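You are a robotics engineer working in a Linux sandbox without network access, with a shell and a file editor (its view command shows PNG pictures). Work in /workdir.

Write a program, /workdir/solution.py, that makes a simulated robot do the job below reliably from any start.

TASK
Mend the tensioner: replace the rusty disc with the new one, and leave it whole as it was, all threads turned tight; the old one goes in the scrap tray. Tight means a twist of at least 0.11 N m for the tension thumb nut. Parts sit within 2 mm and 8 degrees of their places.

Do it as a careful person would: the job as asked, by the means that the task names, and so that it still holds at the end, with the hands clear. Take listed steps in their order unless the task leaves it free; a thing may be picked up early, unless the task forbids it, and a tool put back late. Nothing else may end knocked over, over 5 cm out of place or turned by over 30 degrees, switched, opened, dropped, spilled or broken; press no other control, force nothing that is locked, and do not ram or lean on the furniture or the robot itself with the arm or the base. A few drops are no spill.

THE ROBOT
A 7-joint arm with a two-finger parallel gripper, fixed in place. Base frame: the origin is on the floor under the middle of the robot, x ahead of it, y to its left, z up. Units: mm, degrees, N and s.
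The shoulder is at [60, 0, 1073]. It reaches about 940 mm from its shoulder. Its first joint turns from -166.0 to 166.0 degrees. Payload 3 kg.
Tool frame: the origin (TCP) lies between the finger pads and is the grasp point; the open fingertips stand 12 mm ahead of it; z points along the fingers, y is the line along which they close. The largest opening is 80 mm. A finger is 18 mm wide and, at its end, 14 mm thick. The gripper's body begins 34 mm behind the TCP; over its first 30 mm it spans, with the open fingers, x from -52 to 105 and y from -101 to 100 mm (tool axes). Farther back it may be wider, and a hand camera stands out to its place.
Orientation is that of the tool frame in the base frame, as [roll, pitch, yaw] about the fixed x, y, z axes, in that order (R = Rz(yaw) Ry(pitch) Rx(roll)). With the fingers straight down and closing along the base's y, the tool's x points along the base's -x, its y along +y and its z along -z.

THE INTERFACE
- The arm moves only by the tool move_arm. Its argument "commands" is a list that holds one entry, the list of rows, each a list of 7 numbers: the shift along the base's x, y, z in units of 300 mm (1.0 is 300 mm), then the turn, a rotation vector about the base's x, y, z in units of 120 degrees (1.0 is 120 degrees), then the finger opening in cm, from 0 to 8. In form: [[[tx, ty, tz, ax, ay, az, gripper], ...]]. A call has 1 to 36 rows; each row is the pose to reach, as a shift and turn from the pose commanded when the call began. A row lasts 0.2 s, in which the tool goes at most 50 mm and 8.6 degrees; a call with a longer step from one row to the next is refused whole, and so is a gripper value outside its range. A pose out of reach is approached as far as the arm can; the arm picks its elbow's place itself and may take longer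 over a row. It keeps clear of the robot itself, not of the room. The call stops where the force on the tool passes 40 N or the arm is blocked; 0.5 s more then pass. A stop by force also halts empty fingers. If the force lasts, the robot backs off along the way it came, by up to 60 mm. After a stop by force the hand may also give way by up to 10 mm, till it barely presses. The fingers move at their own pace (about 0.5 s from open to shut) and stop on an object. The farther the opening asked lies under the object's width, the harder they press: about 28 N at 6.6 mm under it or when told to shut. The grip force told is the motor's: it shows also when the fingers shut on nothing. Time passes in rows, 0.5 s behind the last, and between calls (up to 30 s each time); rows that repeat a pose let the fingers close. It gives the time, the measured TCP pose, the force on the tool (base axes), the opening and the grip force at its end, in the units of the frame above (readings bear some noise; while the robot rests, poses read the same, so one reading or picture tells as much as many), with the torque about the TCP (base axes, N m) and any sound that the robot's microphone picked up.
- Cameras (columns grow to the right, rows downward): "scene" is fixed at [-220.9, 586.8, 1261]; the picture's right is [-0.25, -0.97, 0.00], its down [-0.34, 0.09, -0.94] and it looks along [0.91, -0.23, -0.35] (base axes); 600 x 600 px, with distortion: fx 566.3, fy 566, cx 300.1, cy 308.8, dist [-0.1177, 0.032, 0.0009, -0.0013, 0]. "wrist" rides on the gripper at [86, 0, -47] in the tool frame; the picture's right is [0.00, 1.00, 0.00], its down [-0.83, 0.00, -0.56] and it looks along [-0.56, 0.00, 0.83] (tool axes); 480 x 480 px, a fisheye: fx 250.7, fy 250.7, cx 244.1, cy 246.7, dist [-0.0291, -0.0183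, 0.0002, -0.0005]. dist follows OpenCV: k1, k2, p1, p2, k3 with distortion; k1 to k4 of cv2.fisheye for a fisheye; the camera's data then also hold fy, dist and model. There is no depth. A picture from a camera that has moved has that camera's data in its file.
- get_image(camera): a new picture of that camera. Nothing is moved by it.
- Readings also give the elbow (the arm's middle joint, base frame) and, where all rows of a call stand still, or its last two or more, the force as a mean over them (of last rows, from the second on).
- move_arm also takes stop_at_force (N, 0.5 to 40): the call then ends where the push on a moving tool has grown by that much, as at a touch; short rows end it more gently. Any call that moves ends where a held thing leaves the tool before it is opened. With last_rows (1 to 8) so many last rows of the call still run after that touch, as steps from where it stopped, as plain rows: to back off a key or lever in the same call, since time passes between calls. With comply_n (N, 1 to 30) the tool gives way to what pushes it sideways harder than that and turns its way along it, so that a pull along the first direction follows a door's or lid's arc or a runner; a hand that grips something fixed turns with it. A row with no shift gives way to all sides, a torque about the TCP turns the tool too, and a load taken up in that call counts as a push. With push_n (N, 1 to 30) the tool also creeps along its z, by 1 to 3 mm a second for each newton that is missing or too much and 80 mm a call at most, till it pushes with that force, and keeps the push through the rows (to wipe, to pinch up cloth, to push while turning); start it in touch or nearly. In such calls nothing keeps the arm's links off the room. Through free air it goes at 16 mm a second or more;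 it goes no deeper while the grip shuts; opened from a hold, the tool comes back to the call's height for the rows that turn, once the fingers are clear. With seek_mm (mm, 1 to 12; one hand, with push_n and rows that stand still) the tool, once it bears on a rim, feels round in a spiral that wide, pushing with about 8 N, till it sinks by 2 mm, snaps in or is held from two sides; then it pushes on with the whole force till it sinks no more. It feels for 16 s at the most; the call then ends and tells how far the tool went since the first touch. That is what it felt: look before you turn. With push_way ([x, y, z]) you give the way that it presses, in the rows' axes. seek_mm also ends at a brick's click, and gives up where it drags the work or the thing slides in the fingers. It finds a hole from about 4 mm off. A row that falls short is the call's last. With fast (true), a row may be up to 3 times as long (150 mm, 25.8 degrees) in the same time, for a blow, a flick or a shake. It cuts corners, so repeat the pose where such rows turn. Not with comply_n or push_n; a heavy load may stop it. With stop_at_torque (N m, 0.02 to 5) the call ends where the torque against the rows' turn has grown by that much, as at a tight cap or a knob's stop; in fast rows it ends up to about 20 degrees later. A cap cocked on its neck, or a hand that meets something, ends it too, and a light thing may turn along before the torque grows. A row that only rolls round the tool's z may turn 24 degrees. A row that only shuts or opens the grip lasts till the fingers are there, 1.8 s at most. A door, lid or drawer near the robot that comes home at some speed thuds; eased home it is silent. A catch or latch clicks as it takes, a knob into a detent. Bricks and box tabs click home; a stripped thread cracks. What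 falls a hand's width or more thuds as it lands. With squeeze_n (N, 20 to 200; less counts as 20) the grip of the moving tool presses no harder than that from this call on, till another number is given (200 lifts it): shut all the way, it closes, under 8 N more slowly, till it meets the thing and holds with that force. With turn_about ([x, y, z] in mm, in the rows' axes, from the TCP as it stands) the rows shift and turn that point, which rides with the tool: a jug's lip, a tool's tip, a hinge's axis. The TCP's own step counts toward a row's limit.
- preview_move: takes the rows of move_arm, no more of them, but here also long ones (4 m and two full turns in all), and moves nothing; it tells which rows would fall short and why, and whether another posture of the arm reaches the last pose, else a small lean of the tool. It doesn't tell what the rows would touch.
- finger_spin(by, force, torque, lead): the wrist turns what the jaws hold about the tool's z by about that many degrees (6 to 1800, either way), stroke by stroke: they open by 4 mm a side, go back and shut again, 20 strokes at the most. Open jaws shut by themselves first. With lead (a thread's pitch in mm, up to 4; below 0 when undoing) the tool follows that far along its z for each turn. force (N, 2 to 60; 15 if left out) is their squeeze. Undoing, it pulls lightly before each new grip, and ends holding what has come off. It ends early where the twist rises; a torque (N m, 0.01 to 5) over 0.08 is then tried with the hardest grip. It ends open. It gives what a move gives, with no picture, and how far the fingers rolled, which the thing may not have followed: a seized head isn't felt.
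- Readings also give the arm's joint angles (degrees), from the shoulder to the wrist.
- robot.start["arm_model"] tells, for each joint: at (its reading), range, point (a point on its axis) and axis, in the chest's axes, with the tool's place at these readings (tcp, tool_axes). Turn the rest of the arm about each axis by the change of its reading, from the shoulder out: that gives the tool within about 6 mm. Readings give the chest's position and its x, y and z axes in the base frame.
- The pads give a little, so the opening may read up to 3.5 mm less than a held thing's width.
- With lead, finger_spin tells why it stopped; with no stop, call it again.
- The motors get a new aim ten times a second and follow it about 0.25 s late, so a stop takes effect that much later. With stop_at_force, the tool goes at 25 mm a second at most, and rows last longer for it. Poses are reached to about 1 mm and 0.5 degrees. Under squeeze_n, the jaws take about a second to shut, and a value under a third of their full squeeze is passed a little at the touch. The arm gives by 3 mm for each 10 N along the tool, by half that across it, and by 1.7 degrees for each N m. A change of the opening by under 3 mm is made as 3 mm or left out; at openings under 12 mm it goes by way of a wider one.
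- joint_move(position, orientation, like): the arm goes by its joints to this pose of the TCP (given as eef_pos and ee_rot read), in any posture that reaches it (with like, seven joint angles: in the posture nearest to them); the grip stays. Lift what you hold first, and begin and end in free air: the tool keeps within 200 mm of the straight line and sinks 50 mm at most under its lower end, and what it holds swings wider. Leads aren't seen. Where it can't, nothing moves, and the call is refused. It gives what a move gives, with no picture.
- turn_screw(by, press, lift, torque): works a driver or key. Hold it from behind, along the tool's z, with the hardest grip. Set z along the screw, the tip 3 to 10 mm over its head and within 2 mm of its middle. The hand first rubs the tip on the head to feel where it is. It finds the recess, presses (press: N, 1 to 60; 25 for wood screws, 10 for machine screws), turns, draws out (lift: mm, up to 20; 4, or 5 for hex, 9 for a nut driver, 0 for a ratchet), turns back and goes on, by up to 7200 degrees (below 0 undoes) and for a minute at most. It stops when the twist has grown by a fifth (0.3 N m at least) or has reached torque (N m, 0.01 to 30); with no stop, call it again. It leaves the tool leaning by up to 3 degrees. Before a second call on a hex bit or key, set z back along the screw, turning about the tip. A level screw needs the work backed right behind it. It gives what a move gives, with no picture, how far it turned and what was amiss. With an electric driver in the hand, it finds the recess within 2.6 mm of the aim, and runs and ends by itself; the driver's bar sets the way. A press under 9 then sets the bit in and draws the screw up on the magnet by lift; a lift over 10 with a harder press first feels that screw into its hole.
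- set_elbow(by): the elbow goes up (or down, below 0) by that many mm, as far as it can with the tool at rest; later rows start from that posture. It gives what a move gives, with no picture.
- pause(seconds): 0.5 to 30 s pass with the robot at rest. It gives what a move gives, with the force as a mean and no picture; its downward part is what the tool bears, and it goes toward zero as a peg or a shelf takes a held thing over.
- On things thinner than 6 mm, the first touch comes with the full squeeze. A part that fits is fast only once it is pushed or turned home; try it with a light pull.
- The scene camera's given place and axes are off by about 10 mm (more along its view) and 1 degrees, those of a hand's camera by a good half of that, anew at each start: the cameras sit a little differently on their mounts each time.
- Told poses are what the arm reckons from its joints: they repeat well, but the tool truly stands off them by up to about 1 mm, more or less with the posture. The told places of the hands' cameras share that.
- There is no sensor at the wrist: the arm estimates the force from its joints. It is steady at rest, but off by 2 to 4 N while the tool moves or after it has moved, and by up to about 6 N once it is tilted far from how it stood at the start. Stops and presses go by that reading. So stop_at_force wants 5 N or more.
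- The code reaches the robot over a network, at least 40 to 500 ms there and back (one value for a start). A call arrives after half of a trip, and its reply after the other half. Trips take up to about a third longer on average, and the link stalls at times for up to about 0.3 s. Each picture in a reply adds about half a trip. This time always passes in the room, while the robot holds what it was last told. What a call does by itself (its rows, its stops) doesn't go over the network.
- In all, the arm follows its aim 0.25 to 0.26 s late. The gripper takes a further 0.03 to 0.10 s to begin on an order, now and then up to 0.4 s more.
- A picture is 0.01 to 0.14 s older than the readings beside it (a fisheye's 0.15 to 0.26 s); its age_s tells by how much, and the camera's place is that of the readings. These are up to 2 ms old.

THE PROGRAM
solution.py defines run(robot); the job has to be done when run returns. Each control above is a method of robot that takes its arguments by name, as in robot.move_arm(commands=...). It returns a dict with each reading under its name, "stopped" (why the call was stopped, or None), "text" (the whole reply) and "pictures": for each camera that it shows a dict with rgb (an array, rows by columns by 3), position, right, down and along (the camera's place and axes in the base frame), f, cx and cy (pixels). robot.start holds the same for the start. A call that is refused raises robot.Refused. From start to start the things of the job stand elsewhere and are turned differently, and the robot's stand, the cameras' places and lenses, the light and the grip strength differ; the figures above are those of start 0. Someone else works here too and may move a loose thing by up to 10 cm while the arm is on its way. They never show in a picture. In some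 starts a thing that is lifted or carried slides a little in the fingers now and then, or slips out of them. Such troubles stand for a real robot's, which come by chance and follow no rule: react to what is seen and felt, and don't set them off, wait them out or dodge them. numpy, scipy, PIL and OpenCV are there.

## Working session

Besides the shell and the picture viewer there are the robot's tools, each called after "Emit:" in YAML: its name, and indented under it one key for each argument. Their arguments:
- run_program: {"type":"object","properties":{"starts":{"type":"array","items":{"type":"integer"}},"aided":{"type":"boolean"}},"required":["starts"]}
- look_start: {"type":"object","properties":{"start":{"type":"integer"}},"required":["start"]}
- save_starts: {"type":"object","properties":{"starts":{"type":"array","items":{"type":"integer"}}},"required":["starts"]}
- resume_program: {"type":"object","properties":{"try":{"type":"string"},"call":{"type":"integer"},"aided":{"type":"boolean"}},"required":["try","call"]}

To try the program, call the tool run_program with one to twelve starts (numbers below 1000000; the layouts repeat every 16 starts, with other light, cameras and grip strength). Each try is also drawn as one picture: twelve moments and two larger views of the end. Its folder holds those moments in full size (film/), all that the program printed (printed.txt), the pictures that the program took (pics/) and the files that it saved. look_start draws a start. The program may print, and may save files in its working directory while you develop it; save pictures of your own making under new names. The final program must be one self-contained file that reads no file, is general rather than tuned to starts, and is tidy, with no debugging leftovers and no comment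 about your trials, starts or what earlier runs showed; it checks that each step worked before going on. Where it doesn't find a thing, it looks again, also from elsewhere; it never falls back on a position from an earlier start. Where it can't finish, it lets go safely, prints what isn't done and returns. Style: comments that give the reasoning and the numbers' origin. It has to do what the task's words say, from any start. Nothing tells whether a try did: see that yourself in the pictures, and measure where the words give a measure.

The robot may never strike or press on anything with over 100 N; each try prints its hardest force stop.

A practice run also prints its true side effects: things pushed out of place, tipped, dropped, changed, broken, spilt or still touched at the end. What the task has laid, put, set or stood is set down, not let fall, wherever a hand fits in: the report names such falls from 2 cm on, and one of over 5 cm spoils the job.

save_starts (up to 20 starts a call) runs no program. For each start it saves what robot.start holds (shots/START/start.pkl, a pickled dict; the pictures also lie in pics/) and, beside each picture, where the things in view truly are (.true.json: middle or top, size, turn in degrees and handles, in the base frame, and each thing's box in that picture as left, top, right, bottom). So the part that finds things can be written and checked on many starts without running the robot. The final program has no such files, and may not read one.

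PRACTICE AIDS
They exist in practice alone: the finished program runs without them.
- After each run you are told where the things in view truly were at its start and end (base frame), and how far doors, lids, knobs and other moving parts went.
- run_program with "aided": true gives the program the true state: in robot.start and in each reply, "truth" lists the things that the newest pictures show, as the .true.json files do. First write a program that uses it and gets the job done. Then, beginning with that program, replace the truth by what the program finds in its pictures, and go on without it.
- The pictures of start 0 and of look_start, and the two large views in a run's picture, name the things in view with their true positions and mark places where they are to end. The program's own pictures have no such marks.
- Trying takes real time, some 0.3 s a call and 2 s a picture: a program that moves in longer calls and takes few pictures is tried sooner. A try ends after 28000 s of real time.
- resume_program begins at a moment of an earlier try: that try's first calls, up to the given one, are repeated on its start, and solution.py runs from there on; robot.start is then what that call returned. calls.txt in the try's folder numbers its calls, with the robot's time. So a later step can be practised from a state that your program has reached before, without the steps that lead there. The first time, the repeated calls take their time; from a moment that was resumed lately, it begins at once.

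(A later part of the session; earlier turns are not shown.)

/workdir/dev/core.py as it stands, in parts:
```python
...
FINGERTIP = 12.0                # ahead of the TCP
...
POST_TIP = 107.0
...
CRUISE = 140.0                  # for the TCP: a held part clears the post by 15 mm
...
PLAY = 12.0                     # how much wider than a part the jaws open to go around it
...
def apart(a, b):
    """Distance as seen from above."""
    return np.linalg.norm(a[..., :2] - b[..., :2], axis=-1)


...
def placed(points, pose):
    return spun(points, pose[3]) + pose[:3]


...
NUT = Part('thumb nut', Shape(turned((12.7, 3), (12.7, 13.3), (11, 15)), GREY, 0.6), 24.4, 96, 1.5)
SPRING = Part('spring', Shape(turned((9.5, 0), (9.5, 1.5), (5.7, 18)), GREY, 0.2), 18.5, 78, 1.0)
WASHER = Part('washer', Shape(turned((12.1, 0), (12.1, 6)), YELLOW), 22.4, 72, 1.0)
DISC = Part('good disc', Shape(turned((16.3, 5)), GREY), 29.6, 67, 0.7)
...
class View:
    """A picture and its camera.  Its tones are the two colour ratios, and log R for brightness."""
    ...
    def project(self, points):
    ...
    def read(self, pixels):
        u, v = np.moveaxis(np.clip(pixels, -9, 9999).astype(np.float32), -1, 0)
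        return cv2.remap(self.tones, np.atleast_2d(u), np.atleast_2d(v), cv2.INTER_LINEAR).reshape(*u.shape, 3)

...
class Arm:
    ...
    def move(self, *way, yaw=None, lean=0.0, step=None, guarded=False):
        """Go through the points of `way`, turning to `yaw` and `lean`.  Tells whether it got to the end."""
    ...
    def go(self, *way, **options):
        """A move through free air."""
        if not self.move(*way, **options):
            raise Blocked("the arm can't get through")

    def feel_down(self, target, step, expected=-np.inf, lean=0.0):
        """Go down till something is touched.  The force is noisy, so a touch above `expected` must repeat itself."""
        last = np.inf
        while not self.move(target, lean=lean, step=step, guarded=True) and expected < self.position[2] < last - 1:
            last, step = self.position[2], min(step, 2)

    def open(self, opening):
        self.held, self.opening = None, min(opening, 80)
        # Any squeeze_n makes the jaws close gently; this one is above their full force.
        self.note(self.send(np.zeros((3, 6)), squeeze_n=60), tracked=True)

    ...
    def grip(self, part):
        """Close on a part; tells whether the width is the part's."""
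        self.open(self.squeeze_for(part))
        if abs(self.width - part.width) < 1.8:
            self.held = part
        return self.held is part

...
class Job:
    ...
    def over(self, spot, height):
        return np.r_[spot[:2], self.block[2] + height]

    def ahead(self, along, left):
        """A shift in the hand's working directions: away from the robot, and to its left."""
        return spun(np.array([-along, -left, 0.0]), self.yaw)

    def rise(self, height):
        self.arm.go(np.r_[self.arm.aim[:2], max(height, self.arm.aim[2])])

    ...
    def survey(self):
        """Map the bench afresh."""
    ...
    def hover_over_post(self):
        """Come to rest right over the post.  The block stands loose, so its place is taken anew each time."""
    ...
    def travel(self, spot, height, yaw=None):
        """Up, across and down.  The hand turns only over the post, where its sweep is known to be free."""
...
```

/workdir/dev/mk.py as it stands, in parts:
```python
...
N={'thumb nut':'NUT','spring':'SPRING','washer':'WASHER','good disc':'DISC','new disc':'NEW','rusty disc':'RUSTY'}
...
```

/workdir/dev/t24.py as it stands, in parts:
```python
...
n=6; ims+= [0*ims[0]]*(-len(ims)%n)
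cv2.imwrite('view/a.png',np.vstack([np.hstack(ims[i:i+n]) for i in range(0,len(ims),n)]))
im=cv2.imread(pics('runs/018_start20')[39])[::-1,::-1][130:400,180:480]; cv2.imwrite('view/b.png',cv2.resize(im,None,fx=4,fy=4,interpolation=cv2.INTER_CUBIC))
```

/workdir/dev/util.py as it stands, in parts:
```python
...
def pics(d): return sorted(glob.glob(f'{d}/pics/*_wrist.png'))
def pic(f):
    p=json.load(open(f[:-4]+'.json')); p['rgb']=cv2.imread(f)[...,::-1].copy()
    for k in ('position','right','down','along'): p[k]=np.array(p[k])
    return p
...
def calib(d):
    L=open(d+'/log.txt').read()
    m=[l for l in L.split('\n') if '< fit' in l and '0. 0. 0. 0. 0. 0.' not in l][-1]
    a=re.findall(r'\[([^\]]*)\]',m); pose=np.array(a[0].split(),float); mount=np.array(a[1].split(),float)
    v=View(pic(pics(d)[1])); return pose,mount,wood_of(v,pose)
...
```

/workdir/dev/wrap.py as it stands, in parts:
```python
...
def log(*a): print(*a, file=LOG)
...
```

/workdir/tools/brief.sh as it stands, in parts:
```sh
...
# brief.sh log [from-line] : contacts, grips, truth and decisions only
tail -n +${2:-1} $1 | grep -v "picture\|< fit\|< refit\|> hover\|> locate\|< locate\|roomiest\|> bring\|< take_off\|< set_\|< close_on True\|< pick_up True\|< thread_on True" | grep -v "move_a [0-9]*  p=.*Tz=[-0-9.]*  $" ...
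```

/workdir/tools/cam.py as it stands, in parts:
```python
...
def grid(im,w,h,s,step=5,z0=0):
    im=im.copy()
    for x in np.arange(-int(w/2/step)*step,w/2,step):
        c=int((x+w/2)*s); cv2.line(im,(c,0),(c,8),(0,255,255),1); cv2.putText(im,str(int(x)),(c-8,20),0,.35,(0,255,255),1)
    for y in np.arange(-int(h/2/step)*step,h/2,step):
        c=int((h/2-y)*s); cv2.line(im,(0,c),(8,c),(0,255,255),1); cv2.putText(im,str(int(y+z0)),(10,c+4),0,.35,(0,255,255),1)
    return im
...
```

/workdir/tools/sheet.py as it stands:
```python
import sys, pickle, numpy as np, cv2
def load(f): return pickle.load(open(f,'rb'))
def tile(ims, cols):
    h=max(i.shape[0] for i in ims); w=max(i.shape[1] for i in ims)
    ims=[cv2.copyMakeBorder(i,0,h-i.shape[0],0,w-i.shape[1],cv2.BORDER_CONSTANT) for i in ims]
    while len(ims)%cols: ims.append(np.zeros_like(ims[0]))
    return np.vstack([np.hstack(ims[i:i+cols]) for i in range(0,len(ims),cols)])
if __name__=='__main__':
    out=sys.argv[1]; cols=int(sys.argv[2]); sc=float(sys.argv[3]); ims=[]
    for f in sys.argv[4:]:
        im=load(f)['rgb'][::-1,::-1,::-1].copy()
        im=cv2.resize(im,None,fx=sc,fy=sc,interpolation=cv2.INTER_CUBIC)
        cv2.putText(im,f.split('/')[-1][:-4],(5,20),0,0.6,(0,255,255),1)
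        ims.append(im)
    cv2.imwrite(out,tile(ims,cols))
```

```bash
cd /workdir; grep -v "picture\|< fit\|< refit\|      T " runs/021_start39/log.txt | sed -e "s/{'stop_at_force': 7.0}/G/; s/: the force on the tool changed.*//; s/ move_a / /" | cut -c1-175 | head -70
```

```text
> survey
    #1 t=590.2 9  p=[312.1, 580.8, 1154.6] r=[180.0, 0.0, -135.1] w=41.8 F=[-0.1, 0.0, -1.7] Tz=-0.04  
    #2 t=592.2 6  p=[464.1, 533.6, 1154.4] r=[180.0, 0.0, -135.1] w=41.8 F=[-1.2, -0.9, -1.5] Tz=-0.08  
    #5 t=596.8 10  p=[505.2, 575.0, 958.9] r=[180.0, 0.0, -135.1] w=41.8 F=[-0.1, 0.3, -0.3] Tz=0.15  
  < survey .
    #6 t=599.7 11  p=[312.2, 581.1, 879.6] r=[180.0, 0.0, -135.1] w=41.8 F=[-0.9, -0.7, -0.8] Tz=0.09  
    #7 t=601.6 6 G p=[311.8, 581.3, 851.4] r=[180.0, 0.0, -135.1] w=41.8 F=[0.2, -1.0, -1.6] Tz=0.09  
    #8 t=604.2 9 G p=[312.1, 581.1, 832.2] r=[180.0, 0.0, -135.1] w=41.8 F=[-1.2, -1.9, 1.8] Tz=0.19  stopped in row 9
    #9 t=605.3 2  p=[312.0, 581.1, 832.2] r=[180.0, 0.0, -135.1] w=41.8 F=[-0.5, -1.0, 0.0] Tz=0.16  
    #10 t=606.8 3 {'squeeze_n': 60} p=[312.1, 581.1, 832.2] r=[180.0, 0.0, -135.1] w=30.9 F=[-0.4, -0.8, -0.4] Tz=0.16  
  < close_on True
> hover_over_post
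    #11 t=611.2 19  p=[505.7, 574.5, 959.9] r=[180.0, 0.0, -135.1] w=30.9 F=[-1.6, -0.7, -2.0] Tz=0.0  
    #15 t=614.0 2  p=[514.1, 583.8, 946.9] r=[180.0, 0.0, -135.1] w=30.9 F=[-1.7, -1.1, -2.5] Tz=0.01  
    #16 t=616.1 7  p=[514.2, 584.0, 939.7] r=[180.0, 0.0, -135.1] w=30.9 F=[-1.0, -0.5, -0.4] Tz=0.1  
    #19 t=619.0 4  p=[514.3, 583.9, 936.9] r=[180.0, 0.0, -135.1] w=30.9 F=[-0.9, 0.4, 0.7] Tz=0.12  
    #22 t=621.9 4  p=[514.1, 584.0, 933.3] r=[180.0, 0.0, -135.1] w=30.9 F=[-0.8, -0.5, -0.4] Tz=0.12  
    #25 t=624.7 4  p=[513.5, 583.2, 930.5] r=[180.0, 0.0, -135.1] w=30.9 F=[-0.4, -0.1, -0.7] Tz=0.05  
    #28 t=628.1 4  p=[512.3, 582.3, 927.2] r=[180.0, 0.0, -135.1] w=30.6 F=[-0.7, 0.7, -0.2] Tz=0.11  
    #31 t=631.1 4  p=[511.8, 580.9, 923.7] r=[180.0, 0.0, -135.1] w=30.6 F=[-0.7, 1.9, -0.2] Tz=0.05  
    #34 t=634.0 4  p=[511.2, 580.0, 921.3] r=[180.0, 0.0, -135.1] w=30.6 F=[0.3, 1.5, 0.0] Tz=0.06  
    #37 t=636.8 4  p=[510.2, 580.2, 917.7] r=[180.0, 0.0, -135.1] w=30.6 F=[-0.4, 1.7, -0.4] Tz=0.02  
    #40 t=639.9 5  p=[510.3, 580.0, 913.5] r=[180.0, 0.0, -135.1] w=30.6 F=[-1.0, -0.1, -0.9] Tz=0.1  
    #43 t=642.4 2  p=[511.2, 581.4, 913.4] r=[180.0, 0.0, -135.1] w=30.6 F=[-0.9, 0.8, -0.9] Tz=0.03  
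    #44 t=643.9 4  p=[511.3, 581.5, 964.4] r=[180.0, 0.0, -135.1] w=30.6 F=[-1.1, 0.3, -3.3] Tz=-0.03  
  < free_spot [427.8 454.7 819.8]
    #47 t=648.6 13  p=[506.2, 575.5, 979.3] r=[179.9, 0.0, -45.3] w=30.6 F=[-0.9, -0.4, -2.1] Tz=0.01  
    #48 t=652.0 13  p=[505.2, 575.1, 980.4] r=[-180.0, -0.1, 44.8] w=30.6 F=[-0.5, -0.8, -0.9] Tz=-0.13  
    #49 t=654.4 9  p=[428.7, 454.1, 979.4] r=[-180.0, -0.1, 44.7] w=30.6 F=[-0.8, -0.9, -0.7] Tz=0.04  
    #50 t=656.6 6  p=[427.8, 454.7, 979.2] r=[179.9, -41.9, 44.7] w=30.6 F=[0.7, -0.3, -1.0] Tz=0.18  
    #51 t=658.6 7  p=[427.8, 455.0, 864.6] r=[179.8, -42.0, 44.7] w=29.6 F=[0.2, -0.1, -1.4] Tz=0.09  
    #53 t=662.5 18 G p=[428.1, 454.8, 840.8] r=[179.9, -41.9, 44.7] w=29.6 F=[0.8, -0.4, -2.0] Tz=0.08  stopped in row 15
    #54 t=664.2 6 G p=[427.5, 454.9, 839.7] r=[179.6, -42.0, 44.9] w=20.7 F=[-0.6, -0.5, 3.6] Tz=0.14  stopped in row 4: the force on the tool passed its limit at 40 N (the re
Traceback (most recent call last):
  File "solution.py", line 1073, in run
    try: real_run(Spy(robot))
         ~~~~~~~~^^^^^^^^^^^^
  File "solution.py", line 1087, in real_run
    def real_run(robot): trial(restored(robot))
                         ~~~~~^^^^^^^^^^^^^^^^^
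  File "solution.py", line 1107, in trial
    a.feel_down(job.over(spot, 10), 2, lean=42); truth(job, 'down')
    ~~~~~~~~~~~^^^^^^^^^^^^^^^^^^^^^^^^^^^^^^^^
  File "solution.py", line 463, in feel_down
    while not self.move(target, lean=lean, step=step, guarded=True) and expected < self.position[2] < last - 1:
              ~~~~~~~~~^^^^^^^^^^^^^^^^^^^^^^^^^^^^^^^^^^^^^^^^^^^^
  File "solution.py", line 451, in move
    if not self.note(reply, tracked=True):
           ~~~~~~~~~^^^^^^^^^^^^^^^^^^^^^
  File "solution.py", line 415, in note
    raise Slipped
<run_path>.Slipped
```

```bash
cd /workdir; tail -22 runs/021_start39/log.txt | grep -A2 "#54" | cut -c1-400; cat > /tmp/v.py <<'E'
import sys; sys.path.insert(0,'dev')
from util import *
d=sys.argv[1]; P=pics(d); a,b=int(sys.argv[2]),int(sys.argv[3])
ims=[]
for k,f in list(enumerate(P))[a:b]:
    im=cv2.resize(cv2.imread(f)[::-1,::-1][60:220,155:315],None,fx=2,fy=2,interpolation=cv2.INTER_CUBIC); cv2.putText(im,f[-13:-10],(5,20),0,.6,(0,255,255),1); ims.append(im)
n=6; ims+= [0*ims[0]]*(-len(ims)%n)
cv2.imwrite('view/a.png',np.vstack([np.hstack(ims[i:i+n]) for i in range(0,len(ims),n)]))
E
cp /tmp/v.py dev/grid.py; python3 dev/grid.py runs/021_start39 -12 999
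```

```text
    #54 t=664.2 move_a 6 {'stop_at_force': 7.0} p=[427.5, 454.9, 839.7] r=[179.6, -42.0, 44.9] w=20.7 F=[-0.6, -0.5, 3.6] Tz=0.14  stopped in row 4: the force on the tool passed its limit at 40 N (the readings are from af
Traceback (most recent call last):
  File "solution.py", line 1073, in run
```

View /workdir/view/a.png

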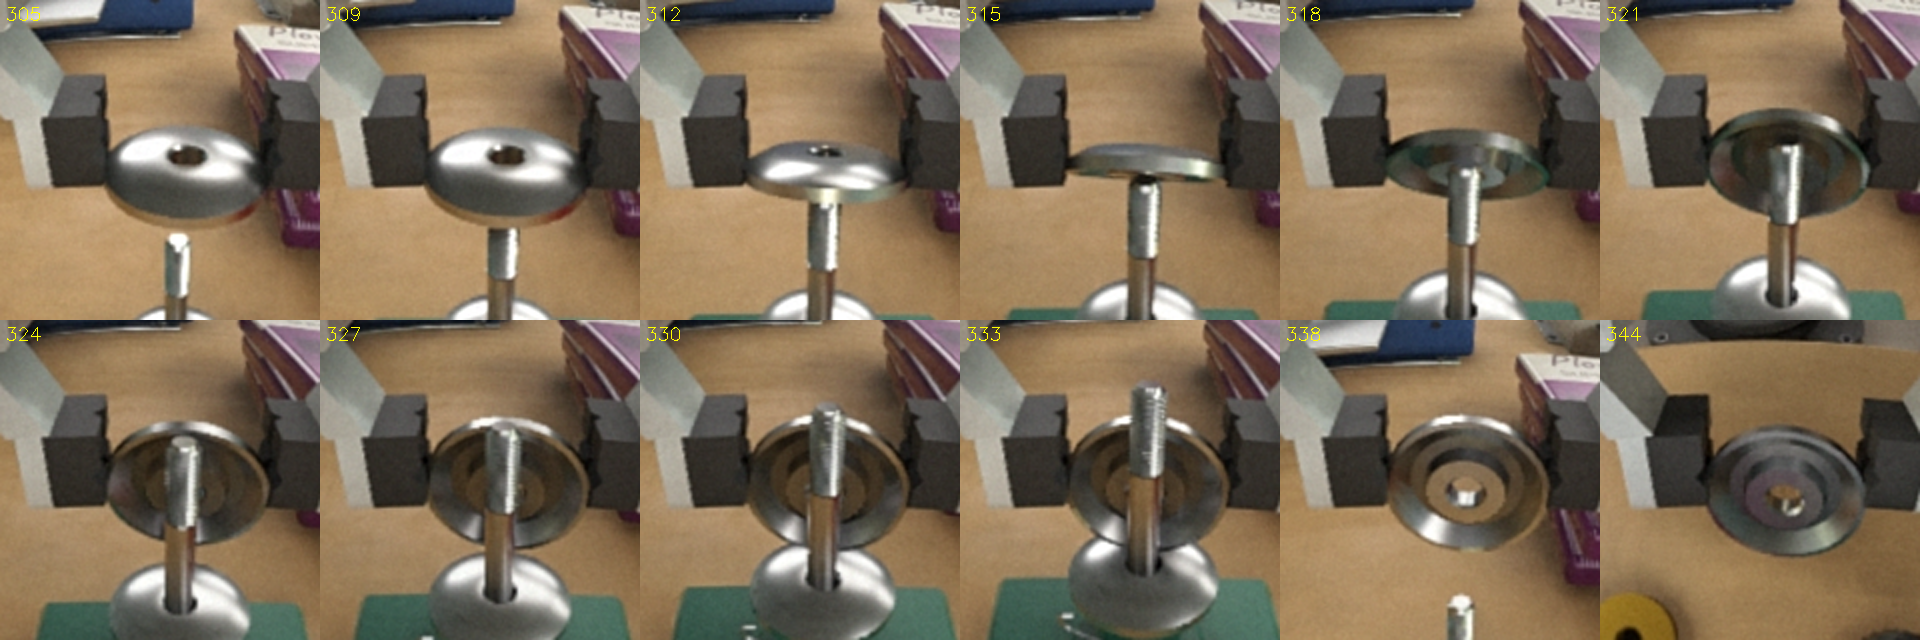

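View /workdir/runs/021_start39/film.png

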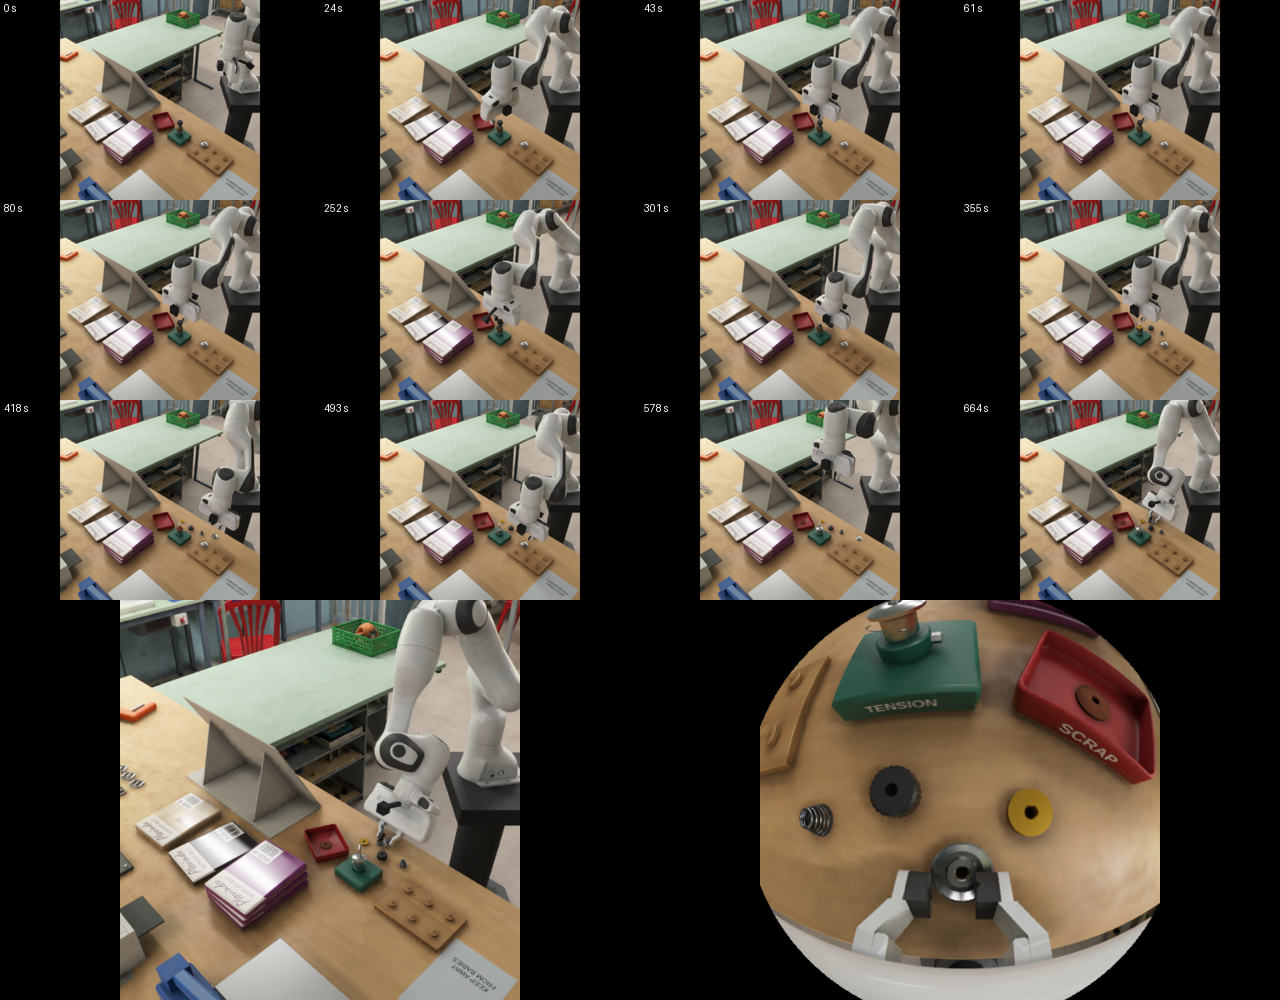

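```bash
cd /workdir; export OMP_NUM_THREADS=1; cp dev/core_019.py dev/core.py
grep -n "> scrap\|> bring rusty\|< locate\|> survey" runs/019_start40/log.txt | sed -n 1,12p | cut -c1-80; sed -n '257,264p' runs/019_start40/log.txt | cut -c1-100
cat > /tmp/x.py <<'E'
def truth(job, name, tag=''):
    job.robot.pause(seconds=0.5); r = job.robot.get_image(camera='wrist')
    best = None
    for t in r.get('truth') or []:
        if 'centre' in t and name in t['name'] and (best is None or apart(np.array(t['centre']), job.arm.position) < apart(np.array(best['centre']), job.arm.position)): best = t
        if t['name'] == 'tensioner block' and tag: log('   TB', t['centre'], t['yaw'], t['tilt'])
    if best: log('   TT', tag, best['name'], np.array(best['centre']) - job.arm.position, {k: v for k, v in best.items() if k not in ('box', 'name')})
    return best
def stroke(job, name, k, t, s, a0, a1, side=1):
    a = job.arm
    def at(psi, clear=0):
        sn, cs = np.sin(np.radians(psi)), np.cos(np.radians(psi))
        x, z = (t + 3 + clear) * sn + s * cs, -(t + 3 + clear) * cs + s * sn
        return job.over(job.block, POST_TIP - 3 - z + k) + job.ahead(side * x, 0)
    a.go(job.over(at(a0, 4), CRUISE), at(a0, 4), step=8)
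    for psi in np.linspace(a0, a1, 5):
        a.move(at(psi), step=1.5); truth(job, name, f'psi {psi}')
    a.go(at(a1, 3), job.over(at(a1, 3), CRUISE), step=8); truth(job, name, 'after')
def grab(job, part, foot, yaw, tips):
    a = job.arm; a.open(part.width + PLAY); job.travel(foot, 60, yaw); a.feel_down(job.over(foot, FINGERTIP + tips), 3); a.grip(part); a.held = part
    job.hang = FINGERTIP; job.lies.pop(part, None); job.hover_over_post()
def put(job, part, spot, name):
    a = job.arm; job.travel(spot, 50); a.feel_down(job.over(spot, 8), 2); truth(job, name, 'down'); a.open(a.width + 10); a.go(job.over(spot, 83))
    t = truth(job, name, 'put'); return t
def views(job, t, name):
    for yaw in job.yaw, job.yaw + 60:
        job.travel(np.array(t['centre']), CRUISE, yaw); log('SHOT', name); truth(job, name)
        job.arm.go(job.over(np.array(t['centre']), 83)); truth(job, name)
def trial(job):
    a = job.arm; job.survey()
    spot = job.lies[NUT].copy()
    grab(job, NUT, spot, job.yaw, 7); stroke(job, 'nut', 9, 10, 9, 0, 70); t = put(job, NUT, spot, 'nut'); views(job, t, 'nut')
    grab(job, NUT, np.array(t['centre']), job.yaw, 7); stroke(job, 'nut', 6.3, 7.5, 10, -90, -5); t = put(job, NUT, spot, 'nut'); views(job, t, 'nut')
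    job.lies[NUT] = spot
    spot = job.lies[SPRING].copy()
    grab(job, SPRING, spot, job.yaw, 0); stroke(job, 'spring', 11, 1, 7, 0, 75); t = put(job, SPRING, spot, 'spring'); views(job, t, 'spring')
    grab(job, SPRING, np.array(t['centre']) - job.ahead(5, 0), job.yaw, 4); stroke(job, 'spring', 6.6, 1, 7, -100, -5, -1); t = put(job, SPRING, spot, 'spring'); views(job, t, 'spring')
    job.lies[SPRING] = spot
    spot = job.lies[DISC].copy()
    grab(job, DISC, spot, job.yaw, 0); stroke(job, 'disc', 8, 2, 12, 0, 85); stroke(job, 'disc', 8, 2, 12, -95, -5); t = put(job, DISC, spot, 'disc')
    grab(job, DISC, np.array(t['centre']), job.yaw, 0); stroke(job, 'disc', 11, 2, 12, 0, 85); stroke(job, 'disc', 11, 2, 12, -95, -5); t = put(job, DISC, spot, 'disc')
    a.go(job.over(a.aim, CRUISE))
E
python3 dev/mk.py runs/019_start40 142 /tmp/x.py
```

```text
66:> survey
99:  < locate [391.8 706.7 840.7]
146:  < locate [442.9 585.  820.7]
183:  < locate [385.3 612.6 820.7]
221:  < locate [449.5 521.5 820.7]
258:  < locate [329.9 655.7 820.7]
265:> survey
276:> bring rusty disc . 225.68
303:> survey
325:  < locate [567.  526.8 824.7]
344:  < locate [391.8 706.9 840.7]
385:  < locate [329.9 655.5 820.7]
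  < inspect [329.9 655.7 820.7]
  < locate [329.9 655.7 820.7]
  < set_aside True
> hover_over_post
    #143 t=389.5 move_a 10  p=[505.8, 647.6, 960.5] r=[-180.0, 0.0, -134.3] w=35.3 F=[0.0, 1.0, 0.3]
    #145 picture 29
  < fit ([506.  648.5 820.7 135.2] [0. 0. 0. 0. 0. 0.] 0.82)
  < refit [506.  648.5 820.7 135.2]
[505.9, 648.1, 820.7, 135.2] [566.7, 526.7, 820.7, 133.4] {'NEW': [391.8, 706.7, 840.7], 'NUT': [442.9, 585.0, 820.7], 'SPRING': [385.3, 612.6, 820.7], 'WASHER': [449.5, 521.5, 820.7], 'DISC': [329.9, 655.7, 820.7]}
```

```bash
cd /workdir; export OMP_NUM_THREADS=1; python3 - <<'E'
s=open('/tmp/x.py').read()
s=s.replace("""    spot = job.lies[NUT].copy()
""","""    w = job.lies[WASHER]; y = job.yaw + 180
    job.travel(w + job.ahead(-86, 0), CRUISE, y)
    for off, h in (86, 83), (86, 55), (86, 30), (60, 55), (60, 30):
        a.go(job.over(w + job.ahead(-off, 0), h)); log('WSHOT', off, h); truth(job, 'washer')
    spot = job.lies[NUT].copy()
""",1)
open('/tmp/x.py','w').write(s)
E
python3 dev/mk.py runs/019_start40 142 /tmp/x.py; cp /tmp/x.py dev/x_roll.py
```

```text
[505.9, 648.1, 820.7, 135.2] [566.7, 526.7, 820.7, 133.4] {'NEW': [391.8, 706.7, 840.7], 'NUT': [442.9, 585.0, 820.7], 'SPRING': [385.3, 612.6, 820.7], 'WASHER': [449.5, 521.5, 820.7], 'DISC': [329.9, 655.7, 820.7]}
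```

Emit:
resume_program:
  try: "runs/019_start40"
  call: 142
  aided: true

```text
start 40: the program crashed; ended at 455 s after 50 calls; force stops 0; side effects: tension knob is still touched; picture: runs/022_start40/film.png
truly, at the start (base frame, mm): disc middle [391.0, 705.0, 842.0], turned -45.0 degrees; disc middle [506.0, 647.0, 889.0], turned -45.0 degrees; release washer middle [506.0, 647.0, 895.0], turned -45.0 degrees; beehive spring middle [506.0, 647.0, 907.0], turned -45.0 degrees; tension thumb nut middle [506.0, 647.0, 923.0], turned -45.0 degrees; rusty disc middle [506.0, 647.0, 884.0], turned -45.0 degrees; scrap tray top [566.0, 525.0, 824.0], turned -47.0 degrees; scrap tray middle [566.0, 525.0, 832.0], turned -47.0 degrees; tensioner leaflet middle [821.0, 295.0, 953.0], turned -47.0 degrees
truly, at the end (base frame, mm): disc middle [391.0, 705.0, 842.0], turned -45.0 degrees; disc middle [329.0, 654.0, 822.0], turned -45.0 degrees; release washer middle [449.0, 520.0, 823.0], turned -44.0 degrees; beehive spring middle [385.0, 612.0, 829.0], turned -45.0 degrees; tension thumb nut middle [509.0, 652.0, 944.0], turned -45.0 degrees; rusty disc middle [506.0, 647.0, 884.0], turned -45.0 degrees; scrap tray top [566.0, 525.0, 824.0], turned -47.0 degrees; tensioner block middle [505.0, 647.0, 874.0], turned -45.0 degrees; scrap tray middle [566.0, 525.0, 832.0], turned -47.0 degrees; pegboard middle [371.0, 767.0, 833.0], turned -45.0 degrees; belt pack middle [742.0, 700.0, 875.0], turned -39.0 degrees; belt pack middle [742.0, 700.0, 853.0], turned -42.0 degrees; belt pack middle [742.0, 700.0, 831.0], turned -45.0 degrees; polythene tube middle [318.0, 955.0, 820.0], its own corners [[194.0, 937.0, 820.0], [301.0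, 831.0, 820.0], [442.0, 972.0, 820.0], [336.0, 1078.0, 820.0]], 100% lying open; belt pack middle [870.0, 573.0, 831.0], turned -49.0 degrees
Traceback (most recent call last):
  File "solution.py", line 1072, in run
    try: real_run(Spy(robot))
         ~~~~~~~~^^^^^^^^^^^^
  File "solution.py", line 1086, in real_run
    def real_run(robot): trial(restored(robot))
                         ~~~~~^^^^^^^^^^^^^^^^^
  File "solution.py", line 1122, in trial
    grab(job, NUT, spot, job.yaw, 7); stroke(job, 'nut', 9, 10, 9, 0, 70); t = put(job, NUT, spot, 'nut'); views(job, t, 'nut')
                                      ~~~~~~^^^^^^^^^^^^^^^^^^^^^^^^^^^^^
  File "solution.py", line 1104, in stroke
    a.go(at(a1, 3), job.over(at(a1, 3), CRUISE), step=8); truth(job, name, 'after')
    ~~~~^^^^^^^^^^^^^^^^^^^^^^^^^^^^^^^^^^^^^^^^^^^^^^^^
  File "solution.py", line 457, in go
    raise Blocked("the arm can't get through")
<run_path>.Blocked: the arm can't get through
```

```bash
cd /workdir; grep -v "picture\|< fit\|< refit\|      T " runs/022_start40/log.txt | sed -e "s/{'stop_at_force': 7.0}/G/; s/: the force on the tool changed.*//; s/ move_a / /" | cut -c1-230 | sed -n '24,56p'; python3 - <<'E'
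import sys; sys.path.insert(0,'dev')
from util import *
P=pics('runs/022_start40'); print(len(P))
pose,mount,wood=calib('runs/019_start40')
ims=[]
for f in P[-12:-7]:
    v=View(pic(f),wood,mount); g=np.arange(-15,15.01,.1); X,Y=np.meshgrid(g,g); px=v.project(placed(np.dstack([X,Y,0*X+6]),np.array([449.5,521.5,820.7,-45]))).astype(np.float32)
    ims.append(cv2.remap(v.camera['rgb'][...,::-1].copy(),px[...,0],px[...,1],cv2.INTER_CUBIC)[::-1])
row=[cv2.resize(cv2.imread(f)[::-1,::-1][70:200,175:305],(301,301),interpolation=cv2.INTER_CUBIC) for f in P[-6:-1]]
cv2.imwrite('view/a.png',np.vstack([np.hstack(ims),np.hstack(row)]))
E
```

```text
    #24 t=415.5 3 {'squeeze_n': 60} p=[407.0, 478.9, 850.5] r=[-180.0, 0.1, 45.1] w=35.3 F=[1.5, 1.1, -0.4] Tz=0.03  
    #25 t=418.6 12  p=[506.3, 649.5, 960.8] r=[-180.0, 0.2, 45.2] w=35.3 F=[0.9, 0.0, 0.7] Tz=0.03  
    #26 t=421.8 13  p=[506.3, 649.3, 961.1] r=[179.9, 0.2, -44.8] w=35.3 F=[1.0, 1.0, -0.1] Tz=0.04  
    #27 t=424.9 13  p=[506.4, 648.7, 961.4] r=[179.9, 0.0, -134.9] w=35.3 F=[0.7, 2.0, -0.6] Tz=0.04  
    #28 t=427.1 8  p=[443.0, 584.7, 880.1] r=[-180.0, 0.0, -134.7] w=35.3 F=[0.1, 0.9, 1.0] Tz=0.17  
    #29 t=430.5 14 G p=[443.2, 584.9, 839.7] r=[-180.0, 0.0, -134.7] w=35.3 F=[0.0, 0.4, 0.8] Tz=0.25  
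    #30 t=431.8 3 {'squeeze_n': 60} p=[443.1, 584.8, 839.7] r=[-180.0, 0.0, -134.7] w=23.9 F=[-0.1, 0.2, 1.0] Tz=0.25  
> hover_over_post
    #31 t=435.2 14  p=[506.0, 649.1, 960.7] r=[-180.0, 0.0, -134.7] w=23.9 F=[0.1, 0.7, -0.3] Tz=0.18  
    #34 t=438.1 6  p=[512.5, 655.4, 950.6] r=[179.9, 0.0, -134.7] w=23.9 F=[0.8, 1.1, -0.6] Tz=0.21  
    #35 t=439.5 4  p=[512.9, 655.6, 947.2] r=[-180.0, 0.0, -134.7] w=23.9 F=[1.0, 1.1, 0.6] Tz=0.26  
   TB [505.0, 647.0, 874.0] -45.0 0
   TT psi 0.0 tension thumb nut [ -0.9  -1.6 -12.2] {'centre': [512.0, 654.0, 935.0], 'size': [25.0, 26.0, 15.0], 'yaw': -44.0, 'tilt': 0, 'foot_top_z': [927.0, 943.0]}
    #38 t=442.2 5  p=[514.9, 656.8, 946.0] r=[179.9, 0.1, -134.7] w=23.9 F=[0.2, 1.1, 4.4] Tz=0.25  
   TB [505.0, 647.0, 874.0] -45.0 0
   TT psi 17.5 tension thumb nut [ -0.9  -1.8 -12. ] {'centre': [514.0, 655.0, 934.0], 'size': [25.0, 26.0, 15.0], 'yaw': -44.0, 'tilt': 0, 'foot_top_z': [926.0, 941.0]}
    #41 t=444.8 5  p=[515.6, 657.0, 945.5] r=[179.9, 0.2, -134.7] w=23.9 F=[0.3, 0.9, 9.8] Tz=0.25  
   TB [505.0, 647.0, 874.0] -45.0 0
   TT psi 35.0 tension thumb nut [ -0.6  -1.  -12.5] {'centre': [515.0, 656.0, 933.0], 'size': [25.0, 26.0, 15.0], 'yaw': -44.0, 'tilt': 0, 'foot_top_z': [926.0, 941.0]}
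    #44 t=448.3 9  p=[518.1, 658.5, 940.4] r=[-180.0, 0.6, -134.8] w=23.9 F=[6.8, 7.1, 16.2] Tz=0.17  
   TB [505.0, 647.0, 874.0] -45.0 0
   TT psi 52.5 tension thumb nut [ -1.1  -2.5 -11.4] {'centre': [517.0, 656.0, 929.0], 'size': [25.0, 26.0, 15.0], 'yaw': -45.0, 'tilt': 13, 'foot_top_z': [919.0, 939.0]}
    #47 t=451.8 9  p=[517.1, 656.1, 923.0] r=[-179.7, -0.3, -134.9] w=23.9 F=[9.2, 5.0, 8.0] Tz=0.14  
   TB [504.0, 645.0, 875.0] -45.0 2
   TT psi 70.0 tension thumb nut [ -2.1  -2.1 -11. ] {'centre': [515.0, 654.0, 912.0], 'size': [25.0, 26.0, 15.0], 'yaw': -45.0, 'tilt': 20, 'foot_top_z': [901.0, 924.0]}
    #50 t=455.1 8  p=[510.2, 654.6, 954.6] r=[179.9, -0.7, -134.9] w=23.9 F=[0.8, 1.3, -0.6] Tz=-0.1  
Traceback (most recent call last):
  File "solution.py", line 1072, in run
    try: real_run(Spy(robot))
         ~~~~~~~~^^^^^^^^^^^^
  File "solution.py", line 1086, in real_run
    def real_run(robot): trial(restored(robot))
                         ~~~~~^^^^^^^^^^^^^^^^^
13
```

View /workdir/view/a.png

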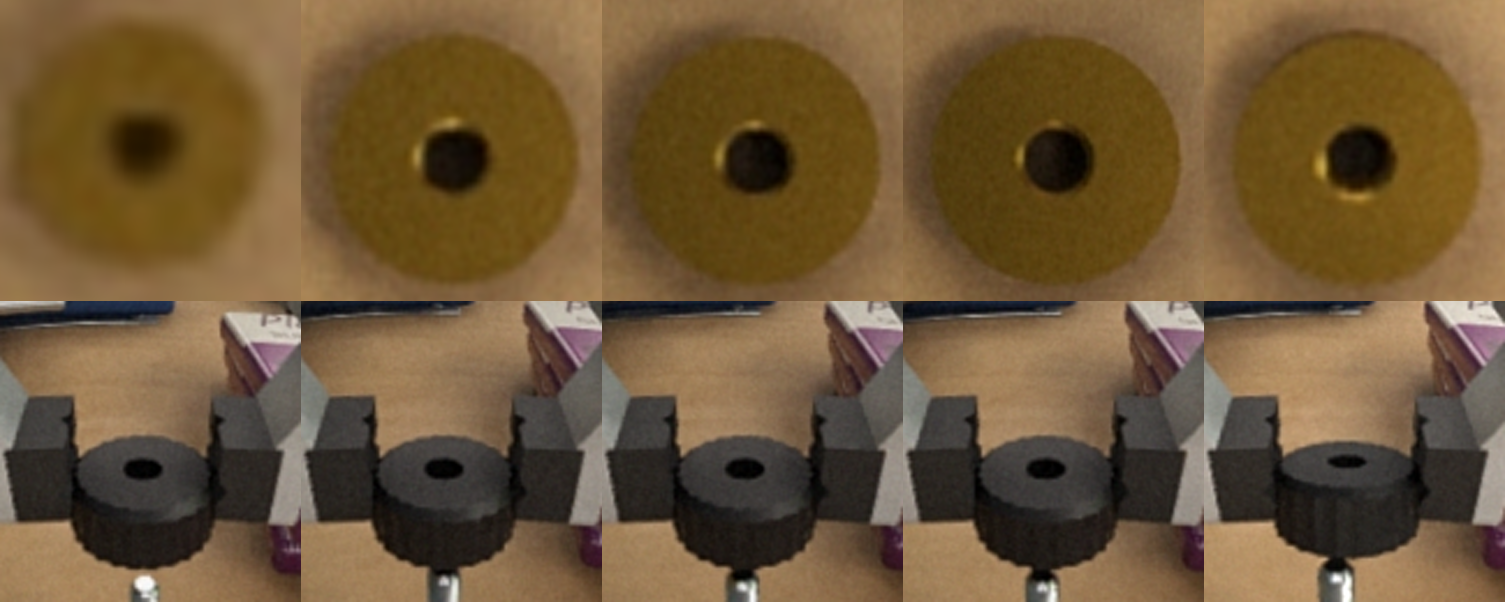

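```bash
cd /workdir; export OMP_NUM_THREADS=1
python3 - <<'E'
s=open('dev/x_roll.py').read()
s=s[:s.index('def trial(job):')]
s=s.replace("a.move(at(psi), step=1.5); truth(job, name, f'psi {psi}')","ok = a.move(at(psi), step=1.5, guarded=True); truth(job, name, f'psi {psi}')")
s=s.replace("a.go(at(a1, 3), job.over(at(a1, 3), CRUISE), step=8)","a.move(job.over(a.aim, CRUISE), step=8)")
s=s.replace("if k not in ('box', 'name')","if k in ('yaw', 'tilt', 'centre')").replace("and tag: log","and tag and t['tilt']: log")
s=s.replace("a.feel_down(job.over(spot, 8), 2)","a.feel_down(job.over(spot, 8), 2, expected=job.block[2] + 16)")
s+='''def trial(job):
    a = job.arm; job.survey()
    def spring():
        spot = job.lies[SPRING].copy()
        grab(job, SPRING, spot, job.yaw, 0); stroke(job, 'spring', 11, 1, 7, 0, 75); t = put(job, SPRING, spot, 'spring'); views(job, t, 'spring')
        grab(job, SPRING, np.array(t['centre']) - job.ahead(5, 0), job.yaw, 4); stroke(job, 'spring', 6.6, 1, 7, -100, -5, -1); t = put(job, SPRING, spot, 'spring')
        job.lies[SPRING] = spot
    def disc():
        spot = job.lies[DISC].copy()
        for tips, k in (2.5, 10.5), (0, 11), (0, 8):
            log('DISC', tips)
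            t = truth(job, 'zz')
            grab(job, DISC, spot, job.yaw, tips); stroke(job, 'disc', k, 2, 12, 0, 85); stroke(job, 'disc', k, 2, 12, -95, -5); t = put(job, DISC, spot, 'disc'); spot[:2] = t['centre'][:2]
    for f in spring, disc:
        try: f()
        except Exception: log(traceback.format_exc()[-200:]); a.open(45); job.rise(job.block[2] + CRUISE)
    a.go(job.over(a.aim, CRUISE))
'''
open('dev/x_roll.py','w').write(s)
E
python3 dev/mk.py runs/019_start40 142 dev/x_roll.py
```

```text
[505.9, 648.1, 820.7, 135.2] [566.7, 526.7, 820.7, 133.4] {'NEW': [391.8, 706.7, 840.7], 'NUT': [442.9, 585.0, 820.7], 'SPRING': [385.3, 612.6, 820.7], 'WASHER': [449.5, 521.5, 820.7], 'DISC': [329.9, 655.7, 820.7]}
```

Emit:
resume_program:
  try: "runs/019_start40"
  call: 142
  aided: true

```text
start 40: the program ran to its end; ended at 692 s after 257 calls; force stops 0; side effects: none; picture: runs/023_start40/film.png
truly, at the start (base frame, mm): disc middle [391.0, 705.0, 842.0], turned -45.0 degrees; disc middle [506.0, 647.0, 889.0], turned -45.0 degrees; release washer middle [506.0, 647.0, 895.0], turned -45.0 degrees; beehive spring middle [506.0, 647.0, 907.0], turned -45.0 degrees; tension thumb nut middle [506.0, 647.0, 923.0], turned -45.0 degrees; rusty disc middle [506.0, 647.0, 884.0], turned -45.0 degrees; scrap tray top [566.0, 525.0, 824.0], turned -47.0 degrees; scrap tray middle [566.0, 525.0, 832.0], turned -47.0 degrees; tensioner leaflet middle [821.0, 295.0, 953.0], turned -47.0 degrees
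truly, at the end (base frame, mm): disc middle [391.0, 705.0, 842.0], turned -45.0 degrees; disc middle [330.0, 654.0, 822.0], turned -45.0 degrees; release washer middle [449.0, 520.0, 823.0], turned -44.0 degrees; beehive spring middle [389.0, 615.0, 829.0], turned -44.0 degrees; tension thumb nut middle [442.0, 583.0, 827.0], turned -44.0 degrees; rusty disc middle [505.0, 647.0, 884.0], turned -37.0 degrees; scrap tray top [566.0, 525.0, 824.0], turned -47.0 degrees; pegboard middle [371.0, 767.0, 833.0], turned -45.0 degrees; tensioner block middle [505.0, 647.0, 874.0], turned -45.0 degrees; scrap tray middle [566.0, 525.0, 832.0], turned -47.0 degrees; polythene tube middle [318.0, 955.0, 820.0], its own corners [[194.0, 937.0, 820.0], [301.0, 831.0, 820.0], [442.0, 972.0, 820.0], [336.0, 1078.0, 820.0]], 100% lying open; belt pack middle [742.0, 700.0, 875.0], turned -39.0 degrees; belt pack middle [742.0, 700.0, 853.0], turned -42.0 degrees; belt pack middle [742.0, 700.0, 831.0], turned -45.0 degrees
```

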